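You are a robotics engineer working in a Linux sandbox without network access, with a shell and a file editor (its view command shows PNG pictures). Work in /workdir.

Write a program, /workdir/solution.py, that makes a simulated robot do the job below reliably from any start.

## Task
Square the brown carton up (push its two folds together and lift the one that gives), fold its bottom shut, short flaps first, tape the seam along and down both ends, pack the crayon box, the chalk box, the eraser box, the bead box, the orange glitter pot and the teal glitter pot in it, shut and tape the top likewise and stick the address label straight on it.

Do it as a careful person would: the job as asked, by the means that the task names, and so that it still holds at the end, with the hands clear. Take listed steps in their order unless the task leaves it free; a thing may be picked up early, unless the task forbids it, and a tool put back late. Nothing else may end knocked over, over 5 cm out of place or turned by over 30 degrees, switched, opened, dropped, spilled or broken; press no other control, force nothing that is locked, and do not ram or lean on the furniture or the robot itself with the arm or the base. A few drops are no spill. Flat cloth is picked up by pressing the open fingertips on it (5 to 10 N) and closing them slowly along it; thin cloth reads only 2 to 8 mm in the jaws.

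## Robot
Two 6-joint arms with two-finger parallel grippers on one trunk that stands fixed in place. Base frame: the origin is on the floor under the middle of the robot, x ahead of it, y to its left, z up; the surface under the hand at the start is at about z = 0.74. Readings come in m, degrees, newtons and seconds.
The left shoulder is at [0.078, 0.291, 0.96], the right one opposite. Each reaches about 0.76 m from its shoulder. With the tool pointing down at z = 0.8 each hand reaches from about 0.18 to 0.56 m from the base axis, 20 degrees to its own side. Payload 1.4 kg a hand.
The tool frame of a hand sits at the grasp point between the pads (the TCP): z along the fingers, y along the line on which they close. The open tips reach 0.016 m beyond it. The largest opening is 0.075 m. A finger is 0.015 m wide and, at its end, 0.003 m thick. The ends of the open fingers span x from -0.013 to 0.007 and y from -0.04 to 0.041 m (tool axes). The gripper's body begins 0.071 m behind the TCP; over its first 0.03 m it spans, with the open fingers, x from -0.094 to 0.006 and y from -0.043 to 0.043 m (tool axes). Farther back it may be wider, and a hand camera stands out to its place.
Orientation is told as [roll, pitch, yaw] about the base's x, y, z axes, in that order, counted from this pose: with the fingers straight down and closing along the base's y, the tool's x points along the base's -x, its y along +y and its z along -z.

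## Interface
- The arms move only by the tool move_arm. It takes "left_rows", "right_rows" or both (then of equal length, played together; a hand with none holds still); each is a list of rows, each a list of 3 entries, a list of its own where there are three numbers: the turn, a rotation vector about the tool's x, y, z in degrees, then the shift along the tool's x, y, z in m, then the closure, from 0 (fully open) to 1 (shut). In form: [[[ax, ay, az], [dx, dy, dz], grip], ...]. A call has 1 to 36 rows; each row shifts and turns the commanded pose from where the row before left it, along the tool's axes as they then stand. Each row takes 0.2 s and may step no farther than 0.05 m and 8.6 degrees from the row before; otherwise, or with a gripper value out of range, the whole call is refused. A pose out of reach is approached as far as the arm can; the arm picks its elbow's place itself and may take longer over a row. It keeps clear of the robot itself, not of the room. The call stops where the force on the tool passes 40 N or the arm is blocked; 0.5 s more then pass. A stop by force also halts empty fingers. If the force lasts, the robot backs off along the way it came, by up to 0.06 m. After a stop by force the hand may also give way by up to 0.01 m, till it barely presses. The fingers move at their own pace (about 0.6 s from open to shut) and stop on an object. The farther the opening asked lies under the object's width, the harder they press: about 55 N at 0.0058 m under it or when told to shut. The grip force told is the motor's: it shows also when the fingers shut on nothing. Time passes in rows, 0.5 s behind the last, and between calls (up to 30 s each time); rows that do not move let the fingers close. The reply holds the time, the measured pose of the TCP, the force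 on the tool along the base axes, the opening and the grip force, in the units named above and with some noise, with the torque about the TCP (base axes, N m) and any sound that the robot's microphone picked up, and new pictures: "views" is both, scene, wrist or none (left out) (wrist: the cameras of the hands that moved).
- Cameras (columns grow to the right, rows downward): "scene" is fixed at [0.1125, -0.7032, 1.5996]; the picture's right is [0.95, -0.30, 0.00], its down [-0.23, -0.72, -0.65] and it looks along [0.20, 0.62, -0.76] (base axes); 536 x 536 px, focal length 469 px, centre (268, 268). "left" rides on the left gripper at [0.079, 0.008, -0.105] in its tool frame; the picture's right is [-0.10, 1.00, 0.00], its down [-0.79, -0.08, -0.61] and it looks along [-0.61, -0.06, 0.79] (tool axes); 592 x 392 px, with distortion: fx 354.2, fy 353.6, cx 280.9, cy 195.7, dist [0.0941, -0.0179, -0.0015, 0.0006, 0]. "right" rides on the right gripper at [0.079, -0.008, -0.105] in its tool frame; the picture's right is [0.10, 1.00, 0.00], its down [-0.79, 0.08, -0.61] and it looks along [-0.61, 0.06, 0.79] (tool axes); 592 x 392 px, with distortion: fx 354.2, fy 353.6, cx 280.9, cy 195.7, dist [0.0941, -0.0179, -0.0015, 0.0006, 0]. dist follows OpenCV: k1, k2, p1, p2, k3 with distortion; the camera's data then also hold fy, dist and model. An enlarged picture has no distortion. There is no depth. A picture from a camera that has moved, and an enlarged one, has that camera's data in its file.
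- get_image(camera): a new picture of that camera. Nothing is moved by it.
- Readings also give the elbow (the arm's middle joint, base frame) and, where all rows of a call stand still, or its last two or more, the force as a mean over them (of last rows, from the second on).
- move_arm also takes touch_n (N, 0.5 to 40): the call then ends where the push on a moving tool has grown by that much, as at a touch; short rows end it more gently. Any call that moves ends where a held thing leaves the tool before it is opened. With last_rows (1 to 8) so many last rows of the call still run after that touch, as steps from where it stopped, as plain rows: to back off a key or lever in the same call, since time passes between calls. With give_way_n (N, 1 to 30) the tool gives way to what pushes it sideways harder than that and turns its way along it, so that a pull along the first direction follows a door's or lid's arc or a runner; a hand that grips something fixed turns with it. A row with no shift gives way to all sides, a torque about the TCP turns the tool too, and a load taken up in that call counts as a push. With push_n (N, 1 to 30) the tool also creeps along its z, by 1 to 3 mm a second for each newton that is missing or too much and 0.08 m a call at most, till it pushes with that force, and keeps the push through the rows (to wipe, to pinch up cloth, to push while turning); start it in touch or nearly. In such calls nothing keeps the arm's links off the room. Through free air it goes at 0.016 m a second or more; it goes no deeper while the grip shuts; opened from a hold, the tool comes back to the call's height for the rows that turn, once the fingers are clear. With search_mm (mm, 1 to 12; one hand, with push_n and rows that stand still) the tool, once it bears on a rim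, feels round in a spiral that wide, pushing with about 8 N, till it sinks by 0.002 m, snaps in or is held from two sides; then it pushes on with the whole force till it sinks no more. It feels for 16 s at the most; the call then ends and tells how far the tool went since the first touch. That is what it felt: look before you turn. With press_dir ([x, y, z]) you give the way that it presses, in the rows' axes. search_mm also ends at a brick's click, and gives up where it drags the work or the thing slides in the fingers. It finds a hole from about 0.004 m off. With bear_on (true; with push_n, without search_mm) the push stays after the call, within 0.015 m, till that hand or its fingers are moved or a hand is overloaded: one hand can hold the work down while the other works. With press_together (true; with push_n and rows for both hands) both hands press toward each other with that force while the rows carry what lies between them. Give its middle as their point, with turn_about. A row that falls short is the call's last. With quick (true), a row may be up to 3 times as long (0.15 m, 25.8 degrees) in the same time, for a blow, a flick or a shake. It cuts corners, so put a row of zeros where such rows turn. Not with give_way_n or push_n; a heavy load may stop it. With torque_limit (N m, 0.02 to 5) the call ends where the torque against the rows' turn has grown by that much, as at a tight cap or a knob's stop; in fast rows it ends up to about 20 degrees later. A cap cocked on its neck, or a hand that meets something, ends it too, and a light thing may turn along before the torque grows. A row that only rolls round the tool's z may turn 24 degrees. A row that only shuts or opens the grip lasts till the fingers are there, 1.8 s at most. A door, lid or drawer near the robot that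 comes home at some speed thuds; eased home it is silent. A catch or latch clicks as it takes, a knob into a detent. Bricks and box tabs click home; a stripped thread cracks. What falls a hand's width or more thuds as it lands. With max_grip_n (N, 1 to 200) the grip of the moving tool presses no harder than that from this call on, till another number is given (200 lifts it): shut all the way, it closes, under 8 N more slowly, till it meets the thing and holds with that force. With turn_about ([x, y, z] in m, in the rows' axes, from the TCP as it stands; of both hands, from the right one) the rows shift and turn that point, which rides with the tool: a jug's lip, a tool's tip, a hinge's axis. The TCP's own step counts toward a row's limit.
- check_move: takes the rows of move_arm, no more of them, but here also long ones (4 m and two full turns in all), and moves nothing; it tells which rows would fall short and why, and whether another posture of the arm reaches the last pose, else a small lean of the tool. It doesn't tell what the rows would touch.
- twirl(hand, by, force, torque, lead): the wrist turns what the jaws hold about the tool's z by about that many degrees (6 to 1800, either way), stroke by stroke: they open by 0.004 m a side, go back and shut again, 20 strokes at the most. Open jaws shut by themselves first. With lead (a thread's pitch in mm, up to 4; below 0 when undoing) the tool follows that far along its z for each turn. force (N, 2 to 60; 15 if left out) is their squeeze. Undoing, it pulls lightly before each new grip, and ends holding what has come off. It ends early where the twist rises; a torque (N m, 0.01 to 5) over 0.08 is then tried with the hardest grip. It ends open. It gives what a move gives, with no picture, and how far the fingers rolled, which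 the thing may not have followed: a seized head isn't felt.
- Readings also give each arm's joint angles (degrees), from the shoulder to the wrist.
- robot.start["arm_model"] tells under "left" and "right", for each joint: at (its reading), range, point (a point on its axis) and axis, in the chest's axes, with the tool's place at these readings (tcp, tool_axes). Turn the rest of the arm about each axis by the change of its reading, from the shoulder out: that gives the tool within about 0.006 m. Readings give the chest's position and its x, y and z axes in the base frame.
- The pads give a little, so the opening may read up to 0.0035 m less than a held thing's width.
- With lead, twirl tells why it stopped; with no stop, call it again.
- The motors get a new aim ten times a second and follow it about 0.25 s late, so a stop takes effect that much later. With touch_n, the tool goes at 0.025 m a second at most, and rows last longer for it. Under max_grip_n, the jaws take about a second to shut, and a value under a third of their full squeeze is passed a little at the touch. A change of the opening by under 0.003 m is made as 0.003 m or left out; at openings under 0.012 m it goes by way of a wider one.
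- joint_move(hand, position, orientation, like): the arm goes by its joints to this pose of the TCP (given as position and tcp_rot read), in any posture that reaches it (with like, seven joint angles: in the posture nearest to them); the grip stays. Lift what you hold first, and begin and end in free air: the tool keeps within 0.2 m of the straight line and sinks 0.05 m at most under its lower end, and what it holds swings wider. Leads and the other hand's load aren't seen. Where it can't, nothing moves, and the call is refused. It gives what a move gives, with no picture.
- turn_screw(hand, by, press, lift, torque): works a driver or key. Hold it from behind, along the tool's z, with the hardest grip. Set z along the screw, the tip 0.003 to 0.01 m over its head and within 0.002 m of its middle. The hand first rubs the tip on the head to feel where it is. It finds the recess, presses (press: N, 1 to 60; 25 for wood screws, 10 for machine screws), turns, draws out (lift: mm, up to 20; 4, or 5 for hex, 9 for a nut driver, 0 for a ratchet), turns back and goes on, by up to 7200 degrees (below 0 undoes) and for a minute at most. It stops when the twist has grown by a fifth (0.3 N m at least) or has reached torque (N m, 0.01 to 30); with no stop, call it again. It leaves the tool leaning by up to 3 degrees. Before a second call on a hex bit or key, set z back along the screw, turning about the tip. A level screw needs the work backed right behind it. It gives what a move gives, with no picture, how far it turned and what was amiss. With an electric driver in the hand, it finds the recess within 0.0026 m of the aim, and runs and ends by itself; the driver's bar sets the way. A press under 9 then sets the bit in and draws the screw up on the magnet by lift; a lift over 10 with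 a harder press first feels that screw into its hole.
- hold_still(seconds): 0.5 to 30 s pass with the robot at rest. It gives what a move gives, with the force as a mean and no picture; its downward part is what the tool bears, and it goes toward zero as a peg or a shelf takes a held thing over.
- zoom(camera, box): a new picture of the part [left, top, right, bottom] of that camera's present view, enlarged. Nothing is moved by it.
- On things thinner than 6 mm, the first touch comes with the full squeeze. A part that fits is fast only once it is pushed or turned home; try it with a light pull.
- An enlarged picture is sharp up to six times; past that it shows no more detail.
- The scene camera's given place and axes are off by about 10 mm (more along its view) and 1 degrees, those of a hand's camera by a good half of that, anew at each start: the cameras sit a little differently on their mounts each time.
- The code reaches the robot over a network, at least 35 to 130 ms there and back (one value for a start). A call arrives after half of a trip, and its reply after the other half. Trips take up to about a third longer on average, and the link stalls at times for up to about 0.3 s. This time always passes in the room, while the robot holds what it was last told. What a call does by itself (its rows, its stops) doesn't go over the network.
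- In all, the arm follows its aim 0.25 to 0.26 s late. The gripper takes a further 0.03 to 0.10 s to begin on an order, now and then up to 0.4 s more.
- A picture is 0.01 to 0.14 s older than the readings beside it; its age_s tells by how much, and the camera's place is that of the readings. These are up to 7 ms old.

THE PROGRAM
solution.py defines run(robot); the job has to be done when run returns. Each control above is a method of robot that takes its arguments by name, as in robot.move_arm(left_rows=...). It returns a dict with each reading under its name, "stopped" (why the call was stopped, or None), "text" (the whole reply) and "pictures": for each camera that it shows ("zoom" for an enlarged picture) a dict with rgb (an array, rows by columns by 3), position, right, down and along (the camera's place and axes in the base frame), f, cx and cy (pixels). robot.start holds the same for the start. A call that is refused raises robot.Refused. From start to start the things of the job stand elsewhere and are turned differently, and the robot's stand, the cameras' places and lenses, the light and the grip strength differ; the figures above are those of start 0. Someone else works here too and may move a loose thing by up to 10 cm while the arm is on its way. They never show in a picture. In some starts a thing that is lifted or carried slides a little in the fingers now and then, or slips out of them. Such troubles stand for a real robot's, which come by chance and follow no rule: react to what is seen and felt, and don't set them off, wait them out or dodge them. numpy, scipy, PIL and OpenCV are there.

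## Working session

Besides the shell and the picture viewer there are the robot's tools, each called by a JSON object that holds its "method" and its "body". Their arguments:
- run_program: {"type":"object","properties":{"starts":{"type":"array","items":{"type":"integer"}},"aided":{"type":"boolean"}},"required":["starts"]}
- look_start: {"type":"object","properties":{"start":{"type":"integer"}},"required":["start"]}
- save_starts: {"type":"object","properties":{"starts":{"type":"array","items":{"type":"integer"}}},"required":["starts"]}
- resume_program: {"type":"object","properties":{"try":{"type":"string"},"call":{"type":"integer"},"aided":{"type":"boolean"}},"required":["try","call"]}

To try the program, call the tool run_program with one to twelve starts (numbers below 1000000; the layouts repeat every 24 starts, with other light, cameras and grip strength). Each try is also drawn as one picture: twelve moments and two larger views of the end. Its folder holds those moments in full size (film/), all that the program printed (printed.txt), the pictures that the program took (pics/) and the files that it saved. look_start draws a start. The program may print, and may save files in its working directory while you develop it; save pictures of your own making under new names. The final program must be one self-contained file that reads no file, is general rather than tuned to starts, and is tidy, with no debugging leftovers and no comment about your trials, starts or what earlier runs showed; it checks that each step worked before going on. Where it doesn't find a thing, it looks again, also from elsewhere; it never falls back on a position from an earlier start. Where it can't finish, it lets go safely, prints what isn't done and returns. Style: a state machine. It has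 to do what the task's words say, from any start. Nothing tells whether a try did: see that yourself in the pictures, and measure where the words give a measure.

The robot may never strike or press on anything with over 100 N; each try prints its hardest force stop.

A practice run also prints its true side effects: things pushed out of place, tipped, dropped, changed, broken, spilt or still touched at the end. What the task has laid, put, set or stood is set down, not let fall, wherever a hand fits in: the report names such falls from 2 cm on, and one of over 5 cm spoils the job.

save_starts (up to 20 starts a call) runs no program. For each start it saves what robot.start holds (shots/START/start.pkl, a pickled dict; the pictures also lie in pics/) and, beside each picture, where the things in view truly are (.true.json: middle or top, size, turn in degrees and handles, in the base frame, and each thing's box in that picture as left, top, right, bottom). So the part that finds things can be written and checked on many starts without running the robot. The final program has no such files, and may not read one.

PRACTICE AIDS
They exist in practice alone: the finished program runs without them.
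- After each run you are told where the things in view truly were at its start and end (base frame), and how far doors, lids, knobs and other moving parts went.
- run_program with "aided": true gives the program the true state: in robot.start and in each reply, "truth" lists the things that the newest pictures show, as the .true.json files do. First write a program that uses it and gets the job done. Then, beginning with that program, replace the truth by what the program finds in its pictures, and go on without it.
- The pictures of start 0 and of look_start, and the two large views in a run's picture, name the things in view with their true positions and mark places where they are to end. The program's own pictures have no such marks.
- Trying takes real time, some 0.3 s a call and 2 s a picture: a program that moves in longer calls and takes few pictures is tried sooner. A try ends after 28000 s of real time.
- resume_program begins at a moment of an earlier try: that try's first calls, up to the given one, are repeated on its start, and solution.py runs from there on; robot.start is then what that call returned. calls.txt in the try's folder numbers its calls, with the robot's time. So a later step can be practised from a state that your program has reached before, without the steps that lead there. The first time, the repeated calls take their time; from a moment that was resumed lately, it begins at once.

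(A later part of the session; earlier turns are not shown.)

```bash
cd /workdir; W=150 bash dev/r.sh 147_start135 | tail -42; ls runs/147_start135 | grep jpg | tr '\n' ' '; grep -n "gun rest" runs/147_*/log.txt | cut -c1-120
```

```text
   #169 gun (669,32) 70 o0.02 c0.23 s0.47 err (430,669) 51 old
   #173 gun o0.00 c0.00 s0.00 
   #177 gun (627,116) -89 o0.02 c0.18 s0.36 err (388,753) -108 old
#177 t299 trouble l (140,602,934) e(-2,0,0) r(0,0,1) f(-1,0,1) w75 F6 L(10,-9,10) | r (132,-613,935) e(1,-8,1) r(-1,0,0) f(0,1,3) w75 F6 L(-10,-9,10)
   #178 trouble  
TROUBLE shift_gun the gun is not to be seen @shift_gun:2939>fetch_gun:2925>confirm:2657>find:2646
== shift_gun #180 t301 wall 351
   #185 gun (180,-619) 28 o0.00 c0.05 s0.27 err (-59,18) 9 old
   #190 gun (193,107) -10 o0.38 c0.60 s0.42 err (-46,744) -29 old
   #194 gun (478,273) 142 o0.02 c0.14 s0.69 err (239,910) 123 old
   #198 gun o0.00 c0.00 s0.00 
   #202 gun (659,33) 55 o0.02 c0.21 s0.46 err (420,670) 36 old
   #206 gun o0.00 c0.00 s0.00 
   #210 gun (631,113) -91 o0.02 c0.20 s0.36 err (392,750) -110 old
#210 t366 trouble l (139,600,934) e(-2,-2,0) r(0,0,1) f(-1,0,1) w75 F6 L(10,-9,10) | r (132,-614,936) e(1,-9,2) r(-1,-1,0) f(1,1,3) w75 F6 L(-10,-9,10
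   #211 trouble  
TROUBLE shift_gun the gun is not to be seen @shift_gun:2939>fetch_gun:2925>confirm:2657>find:2646
== shift_gun #213 t368 wall 409
   #216 gun (182,-619) 28 o0.00 c0.05 s0.27 err (-57,18) 9 old
   #221 gun (193,106) -11 o0.38 c0.61 s0.42 err (-46,743) -30 old
   #225 gun o0.00 c0.00 s0.00 
   #229 gun o0.00 c0.00 s0.00 
   #233 gun (660,33) 54 o0.02 c0.21 s0.46 err (421,670) 35 old
   #237 gun o0.00 c0.00 s0.00 
   #241 gun (628,118) -89 o0.02 c0.18 s0.36 err (389,755) -108 old
#241 t432 trouble l (143,602,935) e(1,0,1) r(0,0,1) f(-1,0,0) w75 F6 L(10,-9,10) | r (130,-609,936) e(-1,-5,2) r(-1,-1,0) f(1,1,4) w75 F5 L(-10,-9,10)
   #242 trouble  
TROUBLE shift_gun the gun is not to be seen @shift_gun:2939>fetch_gun:2925>confirm:2657>find:2646
== shift_gun #244 t433 wall 469
   #249 gun (182,-621) 28 o0.00 c0.05 s0.26 err (-57,16) 9 old
   #254 gun (193,105) -9 o0.38 c0.60 s0.42 err (-46,742) -28 old
   #258 gun o0.00 c0.00 s0.00 
   #262 gun o0.00 c0.00 s0.00 
   #266 gun (663,34) 60 o0.02 c0.22 s0.46 err (424,671) 41 old
   #270 gun o0.00 c0.00 s0.00 
   #274 gun (629,113) -89 o0.02 c0.20 s0.36 err (390,750) -108 old
#274 t498 trouble l (138,605,934) e(-4,3,0) r(0,0,1) f(0,0,1) w75 F6 L(10,-9,10) | r (133,-613,933) e(2,-9,-1) r(-1,0,0) f(0,1,4) w75 F5 L(-10,-9,10)
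   #275 trouble  
TROUBLE shift_gun the gun is not to be seen @shift_gun:2939>fetch_gun:2925>confirm:2657>find:2646
== shift_gun #277 t500 wall 526
end #277 t500 wall 526 ['square the carton up', 'fold the bottom shut and tape it', 'pack the crayon box', 'pack the chalk box', 'pack the eraser box'

s0014_card0.jpg s0093_card0.jpg s0103_gun0.jpg s0119_gun0.jpg s0124_gun0.jpg s0128_gun0.jpg s0132_gun0.jpg s0136_gun0.jpg s0140_gun0.jpg s0144_gun0.jpg s0145_trouble.jpg s0152_gun0.jpg s0157_gun0.jpg s0161_gun0.jpg s0165_gun0.jpg s0169_gun0.jpg s0173_gun0.jpg s0177_gun0.jpg s0178_trouble.jpg s0185_gun0.jpg s0190_gun0.jpg s0194_gun0.jpg s0198_gun0.jpg s0202_gun0.jpg s0206_gun0.jpg s0210_gun0.jpg s0211_trouble.jpg s0216_gun0.jpg s0221_gun0.jpg s0225_gun0.jpg s0229_gun0.jpg s0233_gun0.jpg s0237_gun0.jpg s0241_gun0.jpg s0242_trouble.jpg s0249_gun0.jpg s0254_gun0.jpg s0258_gun0.jpg s0262_gun0.jpg s0266_gun0.jpg s0270_gun0.jpg s0274_gun0.jpg s0275_trouble.jpg runs/147_start135/log.txt:24:  gun rest [ 0.225 -0.63   0.74 ] 20 383 24 40
runs/147_start73/log.txt:23:  gun rest [ 0.3   -0.435  0.74 ] 60 38 21 40
runs/147_start76/log.txt:23:  gun rest [ 0.405 -0.63   0.74 ] 25 31 20 40
runs/147_start79/log.txt:28:  gun rest [ 0.345 -0.63   0.74 ] 20 75 23 40
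runs/147_start83/log.txt:23:  gun rest [ 0.405 -0.495  0.74 ] 55 33 30 40
runs/147_start87/log.txt:23:  gun rest [ 0.36 -0.63  0.74] 20 60 26 40
runs/147_start89/log.txt:23:  gun rest [ 0.405 -0.555  0.74 ] 30 39 20 28
runs/147_start90/log.txt:23:  gun rest [ 0.375 -0.54   0.74 ] 25 33 20 40
runs/147_start92/log.txt:23:  gun rest [ 0.36 -0.54  0.74] 35 57 28 40
runs/147_start95/log.txt:23:  gun rest [ 0.27  -0.525  0.74 ] 20 63 33 40
runs/147_start98/log.txt:23:  gun rest [ 0.225 -0.54   0.74 ] 20 44 32 40
```

```bash
cd /workdir; W=150 bash dev/r.sh 147_start118 | tail -40;  ls runs/147_start118 | grep jpg | tr '\n' ' '
```

```text
TROUBLE survey not to be seen: card @survey:2904
== survey #158 t276 wall 286
   #162 card (715,-123) 9 o0.77 c1.67 s0.39 
   #162 gun (445,-315) 17 o0.88 c1.60 s1.00 err (2,7) 2 old
   #162 feeder (480,-500) -22 o0.96 c1.64 s1.00 err (-1,8) 1
   #162 crayon box (455,222) 38 o0.57 c1.69 s1.00 err (-4,3) 0
   #162 chalk box (287,255) 97 o0.42 c1.30 s1.00 err (-3,3) -1
   #162 eraser box (615,-6) 154 o0.49 c1.62 s1.00 err (-5,6) 2
   #162 bead box (417,425) 117 o0.56 c1.58 s1.00 err (-6,2) 1
   #162 orange glitter pot (581,160) 0 o0.42 c1.55 s1.00 err (-5,7) 0
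   #162 teal glitter pot (458,345) 0 o0.45 c1.25 s1.00 err (-6,7) 0
   #166 card o0.00 c0.00 s0.00 
   #170 card (324,-190) 50 o0.03 c0.26 s0.29 
   #174 card (715,-102) 10 o0.85 c1.81 s0.14 
   #178 card (717,-117) 8 o0.76 c1.59 s0.13 
   #182 card (235,-58) -27 o0.06 c0.64 s0.38 
#182 t327 trouble l (235,557,930) e(-5,1,-4) r(0,0,1) f(0,-1,4) w75 F5 L(10,-9,10) | r (128,-604,934) e(-3,0,0) r(1,0,0) f(1,0,3) w75 F2 L(-10,-9,10)
   #183 trouble  
TROUBLE survey not to be seen: card @survey:2904
== survey #185 t329 wall 335
   #189 card (714,-122) 9 o0.77 c1.66 s0.39 
   #189 gun (446,-315) 16 o0.88 c1.59 s1.00 err (3,7) 1 old
   #189 feeder (480,-500) -21 o0.97 c1.65 s1.00 err (-1,8) 2
   #189 crayon box (455,222) -142 o0.56 c1.69 s1.00 err (-4,3) 0
   #189 chalk box (287,255) 97 o0.42 c1.31 s1.00 err (-3,3) -1
   #189 eraser box (615,-6) 154 o0.48 c1.62 s1.00 err (-5,6) 2
   #189 bead box (417,425) 117 o0.53 c1.56 s1.00 err (-6,2) 1
   #189 orange glitter pot (581,160) 0 o0.42 c1.55 s1.00 err (-5,7) 0
   #189 teal glitter pot (458,345) 0 o0.44 c1.24 s1.00 err (-6,7) 0
   #193 card o0.00 c0.00 s0.00 
   #197 card (328,-179) 43 o0.04 c0.27 s0.31 
   #201 card (718,-103) 10 o0.88 c1.83 s0.14 
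   #205 card (717,-115) 8 o0.76 c1.61 s0.13 
   #209 card (230,-48) -32 o0.04 c0.50 s0.35 
#209 t381 trouble l (235,557,933) e(-5,1,-1) r(0,-1,1) f(0,-1,3) w75 F6 L(10,-9,10) | r (131,-607,935) e(0,-2,1) r(0,1,0) f(0,0,1) w75 F2 L(-10,-9,10)
   #210 trouble  
TROUBLE survey not to be seen: card @survey:2904
== survey #212 t383 wall 385
end #212 t383 wall 385 ['square the carton up', 'fold the bottom shut and tape it', 'pack the crayon box', 'pack the chalk box', 'pack the eraser box'

s0014_card0.jpg s0018_card0.jpg s0022_card0.jpg s0026_card0.jpg s0030_card0.jpg s0034_card0.jpg s0108_card0.jpg s0112_card0.jpg s0116_card0.jpg s0120_card0.jpg s0124_card0.jpg s0128_card0.jpg s0129_trouble.jpg s0135_card0.jpg s0139_card0.jpg s0143_card0.jpg s0147_card0.jpg s0151_card0.jpg s0155_card0.jpg s0156_trouble.jpg s0162_card0.jpg s0166_card0.jpg s0170_card0.jpg s0174_card0.jpg s0178_card0.jpg s0182_card0.jpg s0183_trouble.jpg s0189_card0.jpg s0193_card0.jpg s0197_card0.jpg s0201_card0.jpg s0205_card0.jpg s0209_card0.jpg s0210_trouble.jpg 
```

```bash
cd /workdir; W=170 bash dev/r.sh 147_start135 60 150 | head -30; cd runs; python3 ../dev/mont.py ../tmp/m.png 3 0.6 147_start135/s0093_card0.jpg 147_start135/s0103_gun0.jpg 147_start135/s0119_gun0.jpg 147_start135/s0124_gun0.jpg 147_start118/s0162_card0.jpg 147_start118/s0178_card0.jpg; cd ..; python3 - <<'E'
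import pickle,zlib,glob,sys
sys.path.insert(0,'dev')
from off import *
for n in (135,87,79):
    j=load_job('147_start%d/'%n+sorted(f.split('/')[-1] for f in glob.glob('runs/147_start%d/ck_*shift_gun*'%n))[0][:7]); print(n,j.eyes.table.ravel().round(3), j.body.scene.pose.p)
E
```

```text
   #88 flat (520,40) -66.0
calibrated {'left': 11, 'right': 11} [0.3 0.4 0.6 0.3 0.5 0.7 0.3 0.8 0.9 0.6 0.5 0.4 0.1 0.5 4.  0.4 0.2 1.1 0.5 2.2 1.2 0.6 0.6 1.3 0.2] [0.506 0.029 0.74 ] -66.8387803
== survey #89 t114 wall 142
   #93 card (766,11) -3 o0.77 c1.56 s0.66 
   #93 gun (524,-242) 3 o0.87 c1.46 s1.00 err (-3,2) 2 old
   #93 feeder (517,-465) 161 o0.03 c0.04 s1.00 err (50,-19) -179
   #93 crayon box (421,292) 148 o0.54 c1.66 s1.00 err (-10,0) 0
   #93 chalk box (410,403) 29 o0.45 c1.38 s1.00 err (-10,0) 0
   #93 eraser box (689,66) 123 o0.52 c1.64 s1.00 err (-9,3) 1
   #93 bead box (668,426) 96 o0.60 c1.70 s1.00 err (-11,2) 1
   #93 orange glitter pot (705,184) 0 o0.59 c1.68 s1.00 err (-8,3) 0
   #93 teal glitter pot (604,335) 0 o0.64 c1.69 s1.00 err (-10,3) 0
   #97 feeder (247,372) -149 o0.91 c0.89 s0.78 err (-220,818) -129
   #98 flat (507,29) -67.1
  squaring rooms (-12,12)
  work [ 0.47  -0.05   0.861] flat [0.507 0.029 0.74 ] -67 -> [0.49 0.04 0.74] -80
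== shift_gun #98 t134 wall 169
   #103 gun (520,-244) 2 o0.87 c1.57 s0.48 err (-7,0) 1
#110 t151 gun r (463,-262,742) e(-2,0,-2) r(0,0,0) f(1,-1,-4) w22 F7 L(18,-7,-15)
  gun rest [ 0.225 -0.63   0.74 ] 20 383 24 40
  #118 t174 move_arm !!  heard: thud, thud
   #119 gun (167,-629) 27 o0.00 c0.05 s0.29 err (-72,8) 8
   #124 gun (193,105) -9 o0.38 c0.61 s0.42 err (-46,742) -28 old
   #128 gun o0.00 c0.00 s0.00 
   #132 gun o0.00 c0.00 s0.00 
   #136 gun (661,30) 55 o0.02 c0.20 s0.46 err (422,667) 36 old
   #140 gun o0.00 c0.00 s0.00 
   #144 gun (628,111) -91 o0.02 c0.22 s0.37 err (389,748) -110 old
#144 t233 trouble l (140,602,936) e(-2,0,2) r(0,0,1) f(0,0,0) w75 F6 L(10,-9,10) | r (134,-613,936) e(3,-9,2) r(-1,0,0) f(0,1,2) w75 F6 L(-10,-9,10)
   #145 trouble  
135 [ 0.155 -0.9    1.005 -0.9    1.005  0.59   0.155  0.59 ] [0.192 0.98  1.74 ]
87 [ 0.295 -0.715  1.035 -0.715  1.035  0.63   0.295  0.63 ] [0.192 0.818 1.999]
79 [ 0.281 -0.9    1.04  -0.9    1.04   0.695  0.281  0.695] [-0.221  1.286  1.814]
```

View /workdir/tmp/m.png

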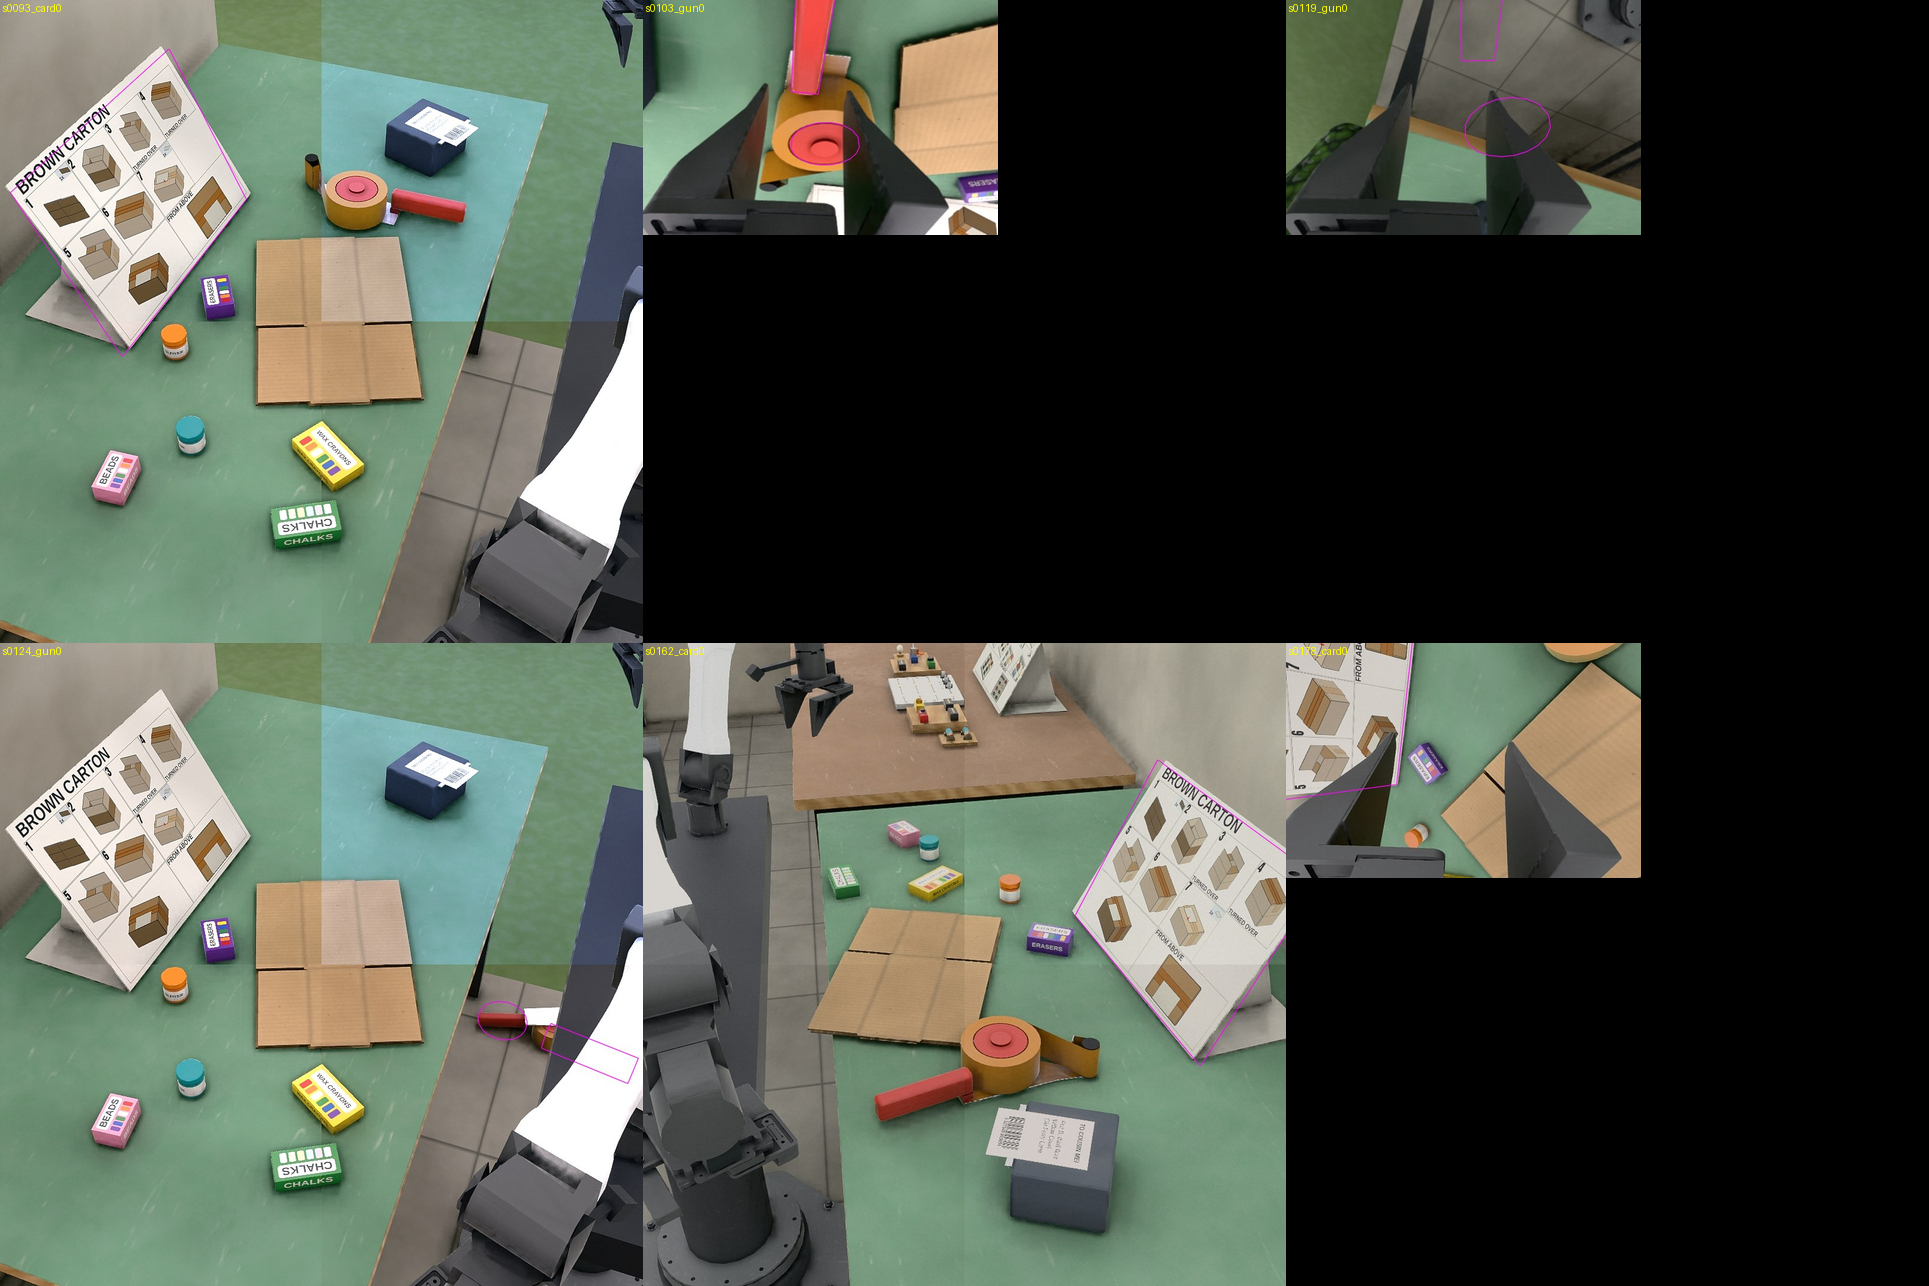

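```bash
cd /workdir; cat src/c_cam.py | sed -n 1,100p; for n in 79 92 95; do echo "--- $n"; grep -h "^== \|TROUBLE\|tape seen\|in carton" runs/147_start$n/log.txt | tail -22 | cut -c1-110; done
```

```text
# ---------------------------------------------------------------- pictures

TABLE_GREEN = vec(115, 150, 122)


class Camera:
    """A picture with the pose and the lens of the camera that took it."""

    def __init__(self, picture):
        self.rgb = np.asarray(picture["rgb"], np.float32)
        turn = np.column_stack([picture["right"], picture["down"], picture["along"]])
        self.pose = Pose(np.array(picture["position"], float), Rotation.from_matrix(turn).as_matrix())
        self.f = vec(picture["f"], picture.get("fy", picture["f"]))
        self.c = vec(picture["cx"], picture["cy"]) - 0.5
        self.dist = np.array(picture.get("dist", np.zeros(5)), float)
        self.clear = np.ones(self.rgb.shape[:2], np.uint8)

    def placed(self, pose):
        other = object.__new__(Camera)
        other.__dict__.update(self.__dict__, pose=pose)
        return other

    def bend(self, n):
        k1, k2, p1, p2, k3 = self.dist
        x, y = n[..., 0], n[..., 1]
        r2 = np.minimum(x * x + y * y, 2.0)
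        k = 1 + r2 * (k1 + r2 * (k2 + r2 * k3))
        return np.stack([x * k + 2 * p1 * x * y + p2 * (r2 + 2 * x * x),
                         y * k + p1 * (r2 + 2 * y * y) + 2 * p2 * x * y], -1)

    def project(self, points):
        local = self.pose.local(points)
        return self.bend(local[..., :2] / np.maximum(local[..., 2:], 1e-3)) * self.f + self.c

    def rays(self, pixels):
        goal = (np.asarray(pixels, float) - self.c) / self.f
        n = goal.copy()
        for _ in range(6):
            n += goal - self.bend(n)
        return np.concatenate([n, np.ones_like(n[..., :1])], -1) @ self.pose.R.T

    def at_height(self, pixels, z):
        d = self.rays(pixels)
        return self.pose.p + d * ((z - self.pose.p[2]) / d[..., 2:])

    def shows(self, pixels, border=2):
        rows, columns = self.rgb.shape[:2]
        u, v = pixels[..., 0], pixels[..., 1]
        return (u > border) & (u < columns - 1 - border) & (v > border) & (v < rows - 1 - border)

    def sample(self, pixels, image=None):
        image = np.asarray(self.rgb if image is None else image, np.float32)
        grid = np.clip(pixels, -1e4, 1e4).astype(np.float32)
        flat = grid.ndim == 2
        grid = grid[None] if flat else grid
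        values = cv2.remap(image, grid[..., 0], grid[..., 1], cv2.INTER_LINEAR,
                           borderMode=cv2.BORDER_REPLICATE)
        return values[0] if flat else values

    def smooth(self, sigma=0.7):
        return cv2.GaussianBlur(self.rgb, (0, 0), sigma)

    def hide(self, middles, radii):
        """Mark what these balls cover as unseen."""
        depths = self.pose.local(middles)[:, 2]
        for pixel, depth, radius in zip(self.project(middles), depths, radii):
            if depth > radius + .025:
                cv2.circle(self.clear, (int(pixel[0]), int(pixel[1])), int(self.f[0] * radius / depth), 0, -1)

    def confine(self, corners):
        """Mark what lies beyond an outline on the table as unseen."""
        rows, columns = self.clear.shape
        pixels = np.stack(np.meshgrid(np.arange(1.5, columns, 4), np.arange(1.5, rows, 4)), -1)
        within = (inside(corners, self.at_height(pixels, TABLE)) > 0) & (self.rays(pixels)[..., 2] < 0)
        self.clear &= cv2.resize(within.astype(np.uint8), (columns, rows), interpolation=cv2.INTER_NEAREST)
        return self

    def colours(self, points):
        """The colours at points, and which of them are seen."""
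        pixels = self.project(points)
        seen = self.shows(pixels) & (self.pose.local(points)[..., 2] > .02) & (self.sample(pixels, self.clear) > .5)
        return self.sample(pixels, self.smooth(.6)), seen


def hsv(rgb):
    """Hue in degrees, saturation from 0 to 1 and value from 0 to 255."""
    pixels = np.asarray(rgb, np.float32)
    converted = cv2.cvtColor(pixels.reshape(1, -1, 3), cv2.COLOR_RGB2HSV).reshape(pixels.shape)
    return converted[..., 0], converted[..., 1], converted[..., 2]


def coloured(rgb, hues, saturations, values=(0, 999)):
    h, s, v = hsv(rgb)
    return (((h - hues[0]) % 360 <= hues[1] - hues[0]) & (s >= saturations[0]) & (s <= saturations[1])
            & (v >= values[0]) & (v <= values[1]))


def is_table(rgb):
    return coloured(rgb, (100, 170), (.11, .45), (35, 999))
--- 79
== true_up #314 t562 wall 626
== crease #332 t616 wall 702
== crease #346 t644 wall 732
== centre #347 t644 wall 738
== fold #347 t644 wall 738
== tape #414 t770 wall 922
== check_tape #486 t897 wall 1121
  tape seen [0.08 1.   1.  ]
== centre #505 t950 wall 1169
== tape #505 t950 wall 1169
== check_tape #580 t1089 wall 1370
  tape seen [0.05 1.   1.  ]
== centre #599 t1141 wall 1419
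== tape #599 t1141 wall 1419
== check_tape #678 t1283 wall 1604
  tape seen [0.05 1.   1.  ]
== centre #697 t1335 wall 1648
== tape #697 t1335 wall 1648
== check_tape #770 t1471 wall 1855
  tape seen [0.05 1.   1.  ]
== centre #789 t1523 wall 1911
== tape #789 t1523 wall 1911
--- 92
== review #283 t516 wall 710
== centre #292 t538 wall 747
== centre #307 t574 wall 780
== fold #307 t574 wall 780
== tape #341 t653 wall 889
== check_tape #411 t776 wall 1079
  tape seen [1. 1. 1.]
== turn #421 t801 wall 1100
== turn #457 t877 wall 1186
== turn #479 t942 wall 1253
== centre #488 t961 wall 1282
== pack #488 t961 wall 1282
   in carton 0 0.0
== centre #535 t1049 wall 1367
== pack #535 t1049 wall 1367
== pack #552 t1093 wall 1400
== pack #568 t1135 wall 1431
== pack #585 t1177 wall 1463
== pack #602 t1219 wall 1499
== pack #619 t1262 wall 1529
== pack #635 t1302 wall 1557
== pack #652 t1344 wall 1587
--- 95
== crease #228 t390 wall 515
== crease #243 t422 wall 550
== centre #244 t422 wall 553
== fold #244 t422 wall 553
== tape #309 t544 wall 756
== check_tape #382 t661 wall 936
  tape seen [1. 1. 1.]
== turn #392 t684 wall 956
== turn #426 t757 wall 1038
== turn #445 t816 wall 1108
== centre #454 t834 wall 1138
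== pack #454 t834 wall 1138
   in carton 0 0.0
== centre #496 t910 wall 1209
== pack #496 t910 wall 1209
== pack #512 t949 wall 1240
== pack #528 t986 wall 1269
== pack #544 t1022 wall 1301
== pack #560 t1059 wall 1331
== pack #576 t1097 wall 1363
== pack #592 t1134 wall 1392
== pack #608 t1171 wall 1421
```

```bash
cd /workdir; cat src/c_cam.py | sed -n 100,160p; W=150 bash dev/r.sh 147_start95 470 545 | tail -32; cd runs;  ls 147_start95 | grep jpg | sed -n '/s04[89]/,/s053/p' | tr '\n' ' '; ls 147_start79 | grep jpg | sed -n '/s048/,/s051/p' | tr '\n' ' '
```

```text
    return coloured(rgb, (100, 170), (.11, .45), (35, 999))


def is_board(rgb):
    return coloured(rgb, (20, 46), (.25, .56), (110, 999))


def colour_gains(rgb, before=None):
    """The gains that give the table its usual green. Those from before stay where too little of it shows."""
    table = coloured(rgb, (98, 178), (.13, .4), (70, 999))
    if table.mean() < .08:
        return before
    gains = TABLE_GREEN / np.median(rgb[table], 0)
    return gains if before is None or table.mean() > .35 or np.ptp(np.log(gains / before)) < .12 else before


def grid(low, high, step, z):
    """Points on a level plane: rows run along x, columns along y."""
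    x, y = np.meshgrid(np.arange(low[0], high[0], step), np.arange(low[1], high[1], step), indexing="ij")
    return np.stack([x, y, np.full_like(x, z)], -1)


Edges = namedtuple("Edges", "points pixels normals")


def find_edges(camera, points, along, outward, reach, judge):
    """Where a model's edge points really lie in a picture, sought across the edge.

    `judge(inner, near_inner, near_outer, outer)` gets the colours on both sides of each place and
    rates it. Returns which points were found, their pixels and the edges' normals in the picture.
    """
    pixels = camera.project(points)
    tangents = camera.project(points + along * 1e-3) - pixels
    normals = tangents[:, ::-1] * vec(-1, 1) / (np.linalg.norm(tangents, axis=1, keepdims=True) + 1e-9)
    normals *= np.sign(((camera.project(points + outward * 1e-3) - pixels) * normals).sum(1))[:, None]
    offsets = np.arange(-reach - 4, reach + 4.01, 0.5)
    spots = pixels[:, None] + offsets[None, :, None] * normals[:, None]
    colours = camera.sample(spots, camera.smooth())
    rating = judge(colours[:, :-16], colours[:, 7:-9], colours[:, 9:-7], colours[:, 16:])
    rating = np.where(camera.shows(spots[:, 8:-8], 5), rating, 0)
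    rows = np.arange(len(points))
    best = rating.argmax(1)
    found = (rating[rows, best] > 0) & (best > 0) & (best < rating.shape[1] - 1)
    best = np.clip(best, 1, rating.shape[1] - 2)
    a, b, c = (rating[rows, best + k] for k in (-1, 0, 1))
    between = np.clip(.5 * (a - c) / np.minimum(a - 2 * b + c, -1e-6), -.5, .5)
    return found, pixels + (offsets[8:-8][best] + .5 * between)[:, None] * normals, normals


def edge_misfit(camera, edges, frame=BASE):
    return ((camera.project(frame @ edges.points) - edges.pixels) * edges.normals).sum(1)


def strokes(segments):
    """Points, directions and outward directions along segments (start, end, outward, count)."""
    points = np.vstack([np.linspace(a, b, n) for a, b, _, n in segments])
    along = np.vstack([[unit(np.subtract(b, a))] * n for a, b, _, n in segments])
    return points, along, np.vstack([[out] * n for _, _, out, n in segments]).astype(float)

#474 above l (37,-15,170) e(0,0,-1) r0 f(2,0,-1) w52 T(473,-44,787) -38  Lb:90
#476 in l (70,-21,8) e(-3,3,5) r0 f(5,-1,-6) w52 T(473,-45,788) -37  Kb:90 Fb:90 Lb:90
#480 let go l (71,-22,-26) e(-2,1,-4) r0 f(4,-1,-5) w66 T(473,-45,788) -37  Kb:90 Fb:90 Lb:90
   in carton 0 0.0
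   #487 crayon box (327,-485) 145 o0.09 c0.56 s0.97 err (-166,-395) 5
   #491 crayon box (546,384) -18 o0.01 c0.92 s1.00 err (53,474) 22
   #495 crayon box (317,-481) -34 o0.27 c0.94 s0.74 err (-176,-391) 6
   #496 carton (474,-43,788) -38 th90 (0,1,2,1) o0.90 c1.83 s1.00 | 
== centre #496 t910 wall 1209
== pack #496 t910 wall 1209
  grip crayon box True Grip(turn=0, along=np.float64(0.026), height=np.float64(0.0088), tilt=50, skew=-24, lean=-6) -107
   #499 crayon box (308,-488) -12 o0.05 c0.30 s1.99 err (-185,-398) 28
   #504 crayon box (321,-484) 150 o0.07 c0.42 s0.98 err (-172,-394) 10
   #508 crayon box (544,384) 162 o0.01 c0.90 s1.00 err (51,474) 22
   #512 crayon box (316,-480) -33 o0.26 c0.93 s0.73 err (-177,-390) 7
== pack #512 t949 wall 1240
  grip crayon box True Grip(turn=0, along=np.float64(0.026), height=np.float64(0.0088), tilt=50, skew=-24, lean=-6) -107
   #515 crayon box (307,-487) -11 o0.04 c0.31 s1.99 err (-186,-397) 29
   #520 crayon box (326,-484) 144 o0.09 c0.57 s0.97 err (-167,-394) 4
   #524 crayon box (546,384) 162 o0.01 c0.92 s1.00 err (53,474) 22
   #528 crayon box (318,-481) 146 o0.27 c0.90 s0.74 err (-175,-391) 6
== pack #528 t986 wall 1269
  grip crayon box True Grip(turn=180, along=np.float64(0.026), height=np.float64(0.0088), tilt=50, skew=-24, lean=-6) -108
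   #531 crayon box (306,-487) 169 o0.04 c0.30 s2.00 err (-187,-397) 29
   #536 crayon box (322,-484) 149 o0.08 c0.45 s0.98 err (-171,-394) 9
   #540 crayon box (545,384) 162 o0.01 c0.92 s1.00 err (52,474) 22
   #544 crayon box (317,-481) 146 o0.24 c0.89 s0.74 err (-176,-391) 6
== pack #544 t1022 wall 1301
  grip crayon box True Grip(turn=180, along=np.float64(0.026), height=np.float64(0.0088), tilt=50, skew=-24, lean=-6) -107
s0480_let_go.jpg s0482_in_crayon_box.jpg s0487_crayon_box0.jpg s0491_crayon_box0.jpg s0495_crayon_box0.jpg s0496_pack0.jpg s0499_crayon_box0.jpg s0499_crayon_box1.jpg s0504_crayon_box0.jpg s0508_crayon_box0.jpg s0512_crayon_box0.jpg s0515_crayon_box0.jpg s0515_crayon_box1.jpg s0520_crayon_box0.jpg s0524_crayon_box0.jpg s0528_crayon_box0.jpg s0531_crayon_box0.jpg s0483_gun0.jpg s0487_check_tape0.jpg s0491_tape_left.jpg s0495_tape_right.jpg s0505_check_tape0.jpg s0505_check_tape1.jpg s0505_check_tape2.jpg s0509_tape0.jpg s0509_tape1.jpg s0511_both.jpg 
```

```bash
cd /workdir; cat src/g5_pack.py
```

```text
# ---------------------------------------------------------------- packing
#
# The hand with its camera is nearly as long as the carton. It lays the flat boxes in the far half, leaning
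# far over and wholly inside, and stands the pots at the near end with its camera outside the near flap.

Good = namedtuple("Good", "size goes_to tilts")
Grip = namedtuple("Grip", "turn along height tilt skew lean")
FLOOR, DIVIDE = -.040, .004
GENTLE = 12
GOODS = {"crayon box": Good(vec(.092, .052, .02), vec(.047, -.027, 0), (34, 46)),
         "chalk box": Good(vec(.084, .044, .024), vec(.051, .031, 0), (34, 46)),
         "eraser box": Good(vec(.07, .045, .028), vec(.058, -.025, .02), (34, 46)),
         "bead box": Good(vec(.06, .04, .03), vec(.062, .03, .024), (34, 46)),
         "orange glitter pot": Good(vec(.038, .038, .042), vec(-.07, -.027, 0), (-6, 14)),
         "teal glitter pot": Good(vec(.038, .038, .042), vec(-.07, .027, 0), (-6, 14))}


def is_round(good):
    return good.size[0] == good.size[1]


def solid(good, place):
    return block(place, good.size * vec(-.5, -.5, 0), good.size * vec(.5, .5, 1))


def rim(good):
    """Points round the bottom and the top of a thing."""
    if is_round(good):
        return np.array([vec(cos(a) / 2, sin(a) / 2, z) for a in range(0, 360, 45) for z in (0, 1)]) * good.size
    return corners_of(solid(good, BASE))


def gripping(grip):
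    """The tool pose of a grip in the thing's frame. Closing jaws take the skew and the lean out of it."""
    return tip_at(rot(Z, grip.turn) @ vec(grip.along, 0, grip.height),
                  rot(Z, grip.turn + grip.skew) @ rot(X, grip.lean) @ pointing(0, grip.tilt))


def section(good, grip):
    """How much of the opening a thing takes up."""
    width = good.size[1] if grip.turn % 180 == 0 else good.size[0]
    return width / cos(grip.skew) + .015 * abs(sin(grip.skew))


def grips(good, to_pack):
    """All grips on a thing, or only those in which it can be packed."""
    length, _, height = good.size
    if is_round(good):
        return [Grip(turn, 0, .028 if tilt < 30 else .024, tilt, 0, 0)
                for turn in range(0, 360, 10) for tilt in range(0, 29 if to_pack else 57, 4)]
    ends = [length / 2 - .02] + ([] if to_pack else [0, .024 - length / 2])
    options = [Grip(turn, along, height / 2 - .003 + .0003 * abs(lean), tilt, skew, lean)
               for turn in range(0, 360, 180 if to_pack else 90) for along in (ends if turn % 180 == 0 else [0])
               for tilt in range(26 if to_pack else 2, 51, 4) for skew in range(-24, 25, 6) for lean in (-6, 0, 6)]
    return [grip for grip in options if section(good, grip) < .065]


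def best_grip(body, name, place, to_pack):
    """The best grip on a thing where it lies, and the room that it leaves."""
    good = GOODS[name]
    options = grips(good, to_pack)
    around = [part for key, thing in body.things.items() if key != name for part in getattr(thing, "panels", [thing])]
    poses = stack([place @ gripping(grip) for grip in options])
    rooms = np.min([body.ease("left", poses.shifted(up * Z), around, width=opening(good), touched=[TABLE_TOP])
                    for up in (0, .06)], 0)
    liked = np.mean(good.tilts)
    best = np.argmin(crowding(rooms[:, None], 12) + [
        .5 * abs(grip.tilt - liked) + .03 * grip.skew ** 2 + .15 * grip.lean ** 2 for grip in options])
    log("  grip", name, to_pack, options[best], round(rooms[best]))
    return options[best], rooms[best]


def opening(good):
    return min(good.size[1] + .028, WIDEST)


def over_good(body, name, place, grip):
    good = GOODS[name]
    body.approach("left", (place @ gripping(grip)).shifted(.06 * Z), closure(max(opening(good), section(good, grip) + .02)), 0)


def pick(body, name, place, grip):
    """From above a thing, take it up gently; tell whether the jaws hold it."""
    good, arm = GOODS[name], body.left
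    pose = place @ gripping(grip)
    width = section(good, grip._replace(skew=0))
    body.move(left=pose.shifted((good.size[2] - grip.height + .008) * Z), speed=.1)
    body.settle("left")
    body.move(left=pose, speed=.06)
    body.settle("left", tries=1)
    body.shut("left", GENTLE)
    arms("shut", ["left"])
    del body.things[name]
    grip = grip._replace(skew=0, lean=0, height=grip.height + (arm.tip - pose @ TIP)[2])
    arm.carry(gripping(grip).inverse(), np.c_[rim(good), np.full(len(rim(good)), .002)], .4, good.size[2] / 2 * Z)
    body.move(left=pose.shifted(.06 * Z), speed=.1)
    return abs(arm.width - width) < .006


def draw_in(body, name, place):
    """Press a fingertip on a thing that lies too far off for a good grip, and drag it nearer."""
    good, inward = GOODS[name], unit((body.left.foot - place.p) * vec(1, 1, 0))
    around = [getattr(thing, "hull", thing) for key, thing in body.things.items() if key != name]
    shift = max((.07 * rot(Z, swing) @ inward for swing in (0, -15, 15, -30, 30, -45, 45)),
                key=lambda shift: min(gap(solid(good, place.shifted(shift)), around), .012))
    parts = np.linspace(0, 1, 6)
    spots = place.p + good.size[2] * Z - .008 * inward + parts[:, None] * shift
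    R = body.attitude("left", spots[::5], around, [[TABLE_TOP, solid(good, place.shifted(by))] for by in (0, shift)], [body.right.q])
    body.approach("left", tip_at(spots[0] + .02 * Z, R), 1, 0)
    body.move(left=[tip_at(spots[0], R), -4 * Z], speed=.04); arms("on", ["left"])
    body.bear("left", [(tip_at(spot, R), -4 * Z) for spot in spots[1:]], vec(.6, .6, 0))
    body.move(left=[FREE, body.left.aimed.shifted(.04 * Z)], speed=.08)
    return place.shifted(shift)


def release(body, pose):
    arm = body.left
    body.move(left=pose, speed=.05)
    body.settle("left", tries=1)
    arm.carry()
    body.move(left=[closure(arm.width + .014)] * 3, max_grip_n=200)


def set_aside(body, name, places):
    """Put the held thing down at the best of these places, turned so that it can be taken up for packing."""
    good, arm = GOODS[name], body.left
    tool = arm.held.inverse()
    turn = heading(tool.R[:, 1]) - 90
    places = [level(x, y, TABLE, heading((x - .06, y - .3)) + swing - turn) for x, y in places for swing in (-30, 0, 30)]
    again = gripping(Grip(turn, good.size[0] / 2 - .02, good.size[2] / 2, np.mean(good.tilts), 0, 0))
    around = body.solids[1:]
    rooms = np.transpose([body.ease("left", stack([place @ pose for place in places]).shifted(up * Z), around, width=WIDEST)
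                          for pose, up in ((tool, 0), (tool, .08), (again, 0))])
    best = np.argmin(crowding(rooms, 22) + [20 * norm(place.p - arm.tip) for place in places])
    place = places[best]
    log("  aside", place.p, round(place.yaw), ints(rooms[best]))
    body.travel("left", (place @ tool).shifted(.08 * Z))
    body.move(left=(place @ tool).shifted(.015 * Z), speed=.1)
    body.settle("left")
    release(body, place @ tool)
    body.things[name] = solid(good, place)
    body.move(left=arm.aimed.shifted(.07 * Z), speed=.1)
    return place


def way_in(body, carton, good):
    """Tool poses from the held thing's place in the carton up to above the flaps."""
    arm, sides = body.left, carton.walls + carton.flaps_up(None)
    points = arm.held @ rim(good)
    middle = points.mean(0)
    turns = np.array([rot(Z, swing) @ rot(X, lean) @ pointing(0, tilt) for swing in range(-12, 13, 4)
                      for lean in range(-16, 17, 4) for tilt in np.linspace(*good.tilts, 5)])
    lowest = (turns @ (points - middle).T)[:, 2].min(1)
    tilted = np.degrees(np.arccos((turns @ arm.held.R)[:, 2, 2].clip(-1, 1)))
    shifts = vec(*[(x, y, z) for x in np.arange(-.012, .013, .003) for y in (-.006, -.003, 0, .003, .006)
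                   for z in (np.arange(0, .03, .004) if is_round(good) else [0])])
    places = (good.goes_to + FLOOR * Z - lowest[:, None] * Z - turns @ middle)[:, None] + shifts
    poses = Pose(carton.pose @ places.reshape(-1, 3), carton.pose.R @ np.repeat(turns, len(shifts), 0))
    more = dict(obstacles=sides, width=arm.width + .014)
    rooms = body.ease("left", poses, **more)
    across = places[:, :, 1:2] + (turns @ points.T)[:, None, 1]
    over_the_middle = np.maximum(np.sign(good.goes_to[1]) * (DIVIDE - across), 0).max(-1)
    best = np.argmin(crowding(rooms[:, None], 13) + (.08 * tilted[:, None] ** 2 + (1500 * over_the_middle) ** 2
                                                     + np.abs(shifts) @ vec(300, 300, 2500)).ravel())
    way = [Pose(poses.p[best], poses.R[best])]
    log("  in", ints(1000 * carton.pose.local(way[0] @ TIP)), "room", round(rooms[best]), "tilted", round(tilted[best // len(shifts)]), "up", shifts[best % len(shifts)], "over %.0f yaw %.0f" % (1000 * over_the_middle.ravel()[best], wrap(heading((turns[best // len(shifts)] @ arm.held.R)[:, 0]), 180)), ints(100 * turns[best // len(shifts)][:, 2]))
    steps = vec(*[(x / 1000, y / 1000, .024) for x in range(-12, 13, 3) for y in range(-12, 13, 3)] * 2)
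    tilts = np.repeat([0, 4], len(steps) // 2)
    while (way[-1] @ points)[:, 2].min() < carton.hinge(LEFT).p[2] + FLAP + .02:
        ahead = [tip_at(way[-1] @ TIP + part * steps @ carton.pose.R.T, Rotation.from_rotvec(
            -part * tilts[:, None] * carton.pose.R[:, 1], degrees=True).as_matrix() @ way[-1].R) for part in (1, .5, 1.5)]
        rooms = np.min([body.ease("left", poses, **more) for poses in ahead], 0)
        best = np.argmin(crowding(rooms[:, None], 24) + 300 * np.abs(steps).sum(1) + 2 * tilts)
        way.append(Pose(ahead[0].p[best], ahead[0].R[best]))
    return way


def put_in(body, carton, name):
    """Set the held thing down in the carton."""
    way = way_in(body, carton, GOODS[name])
    body.travel("left", way[-1].shifted(.015 * Z))
    body.move(left=way[-1], speed=.08)
    body.settle("left"); dbg("above")
    body.move(left=way[-2:0:-1], speed=.06); dbg("in")
    if body.left.width < .012:
        raise Trouble(f"the {name} has slipped")
    release(body, way[0]); dbg("let go")
    body.move(left=way[1:], speed=.08)
```

```bash
cd /workdir; grep -h "in carton" runs/147_*/log.txt | awk '{printf "%s/%s ", $3,$4}'; echo; cd runs; python3 ../dev/mont.py ../tmp/m.png 3 0.8 147_start95/s0482_in_crayon_box.jpg 147_start95/s0495_crayon_box0.jpg $(ls 147_start92/*in_crayon* | head -1) $(ls 147_start83/*in_crayon*|head -1) 147_start79/s0487_check_tape0.jpg 147_start79/s0491_tape_left.jpg; W=150 bash ../dev/r.sh 147_start95 454 482 | tail -12
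```

```text
0/0.0 0/0.0 0/0.0 0/0.0 17/0.76 0/0.78 0/0.0 0/0.0 0/0.0 0/0.0 17/0.72 0/0.75 0/0.0 0/0.0 0/0.0 0/0.0 18/0.71 0/0.62 0/0.0 0/0.0 0/0.0 0/0.01 16/0.72 0/0.8 0/0.0 0/0.0 0/0.0 0/0.0 17/0.75 0/0.67 0/0.0 0/0.0 0/0.0 0/0.0 0/0.0 0/0.01 19/0.67 0/0.74 
== centre #454 t834 wall 1138
== pack #454 t834 wall 1138
  grip crayon box True Grip(turn=180, along=np.float64(0.026), height=np.float64(0.007), tilt=38, skew=0, lean=0) 23
   #457 crayon box (409,477) -120 o0.47 c1.56 s1.91 err (0,-1) 0
  grip crayon box True Grip(turn=180, along=np.float64(0.026), height=np.float64(0.007), tilt=38, skew=0, lean=0) 21
   gone? 7575 0.04
#469 t862 shut l (424,500,749) e(3,1,2) r(0,-1,0) f(2,1,-5) w52 F5 L(16,9,-22)
 
#474 above l (37,-15,170) e(0,0,-1) r0 f(2,0,-1) w52 T(473,-44,787) -38  Lb:90
#476 in l (70,-21,8) e(-3,3,5) r0 f(5,-1,-6) w52 T(473,-45,788) -37  Kb:90 Fb:90 Lb:90
#480 let go l (71,-22,-26) e(-2,1,-4) r0 f(4,-1,-5) w66 T(473,-45,788) -37  Kb:90 Fb:90 Lb:90
   in carton 0 0.0
```

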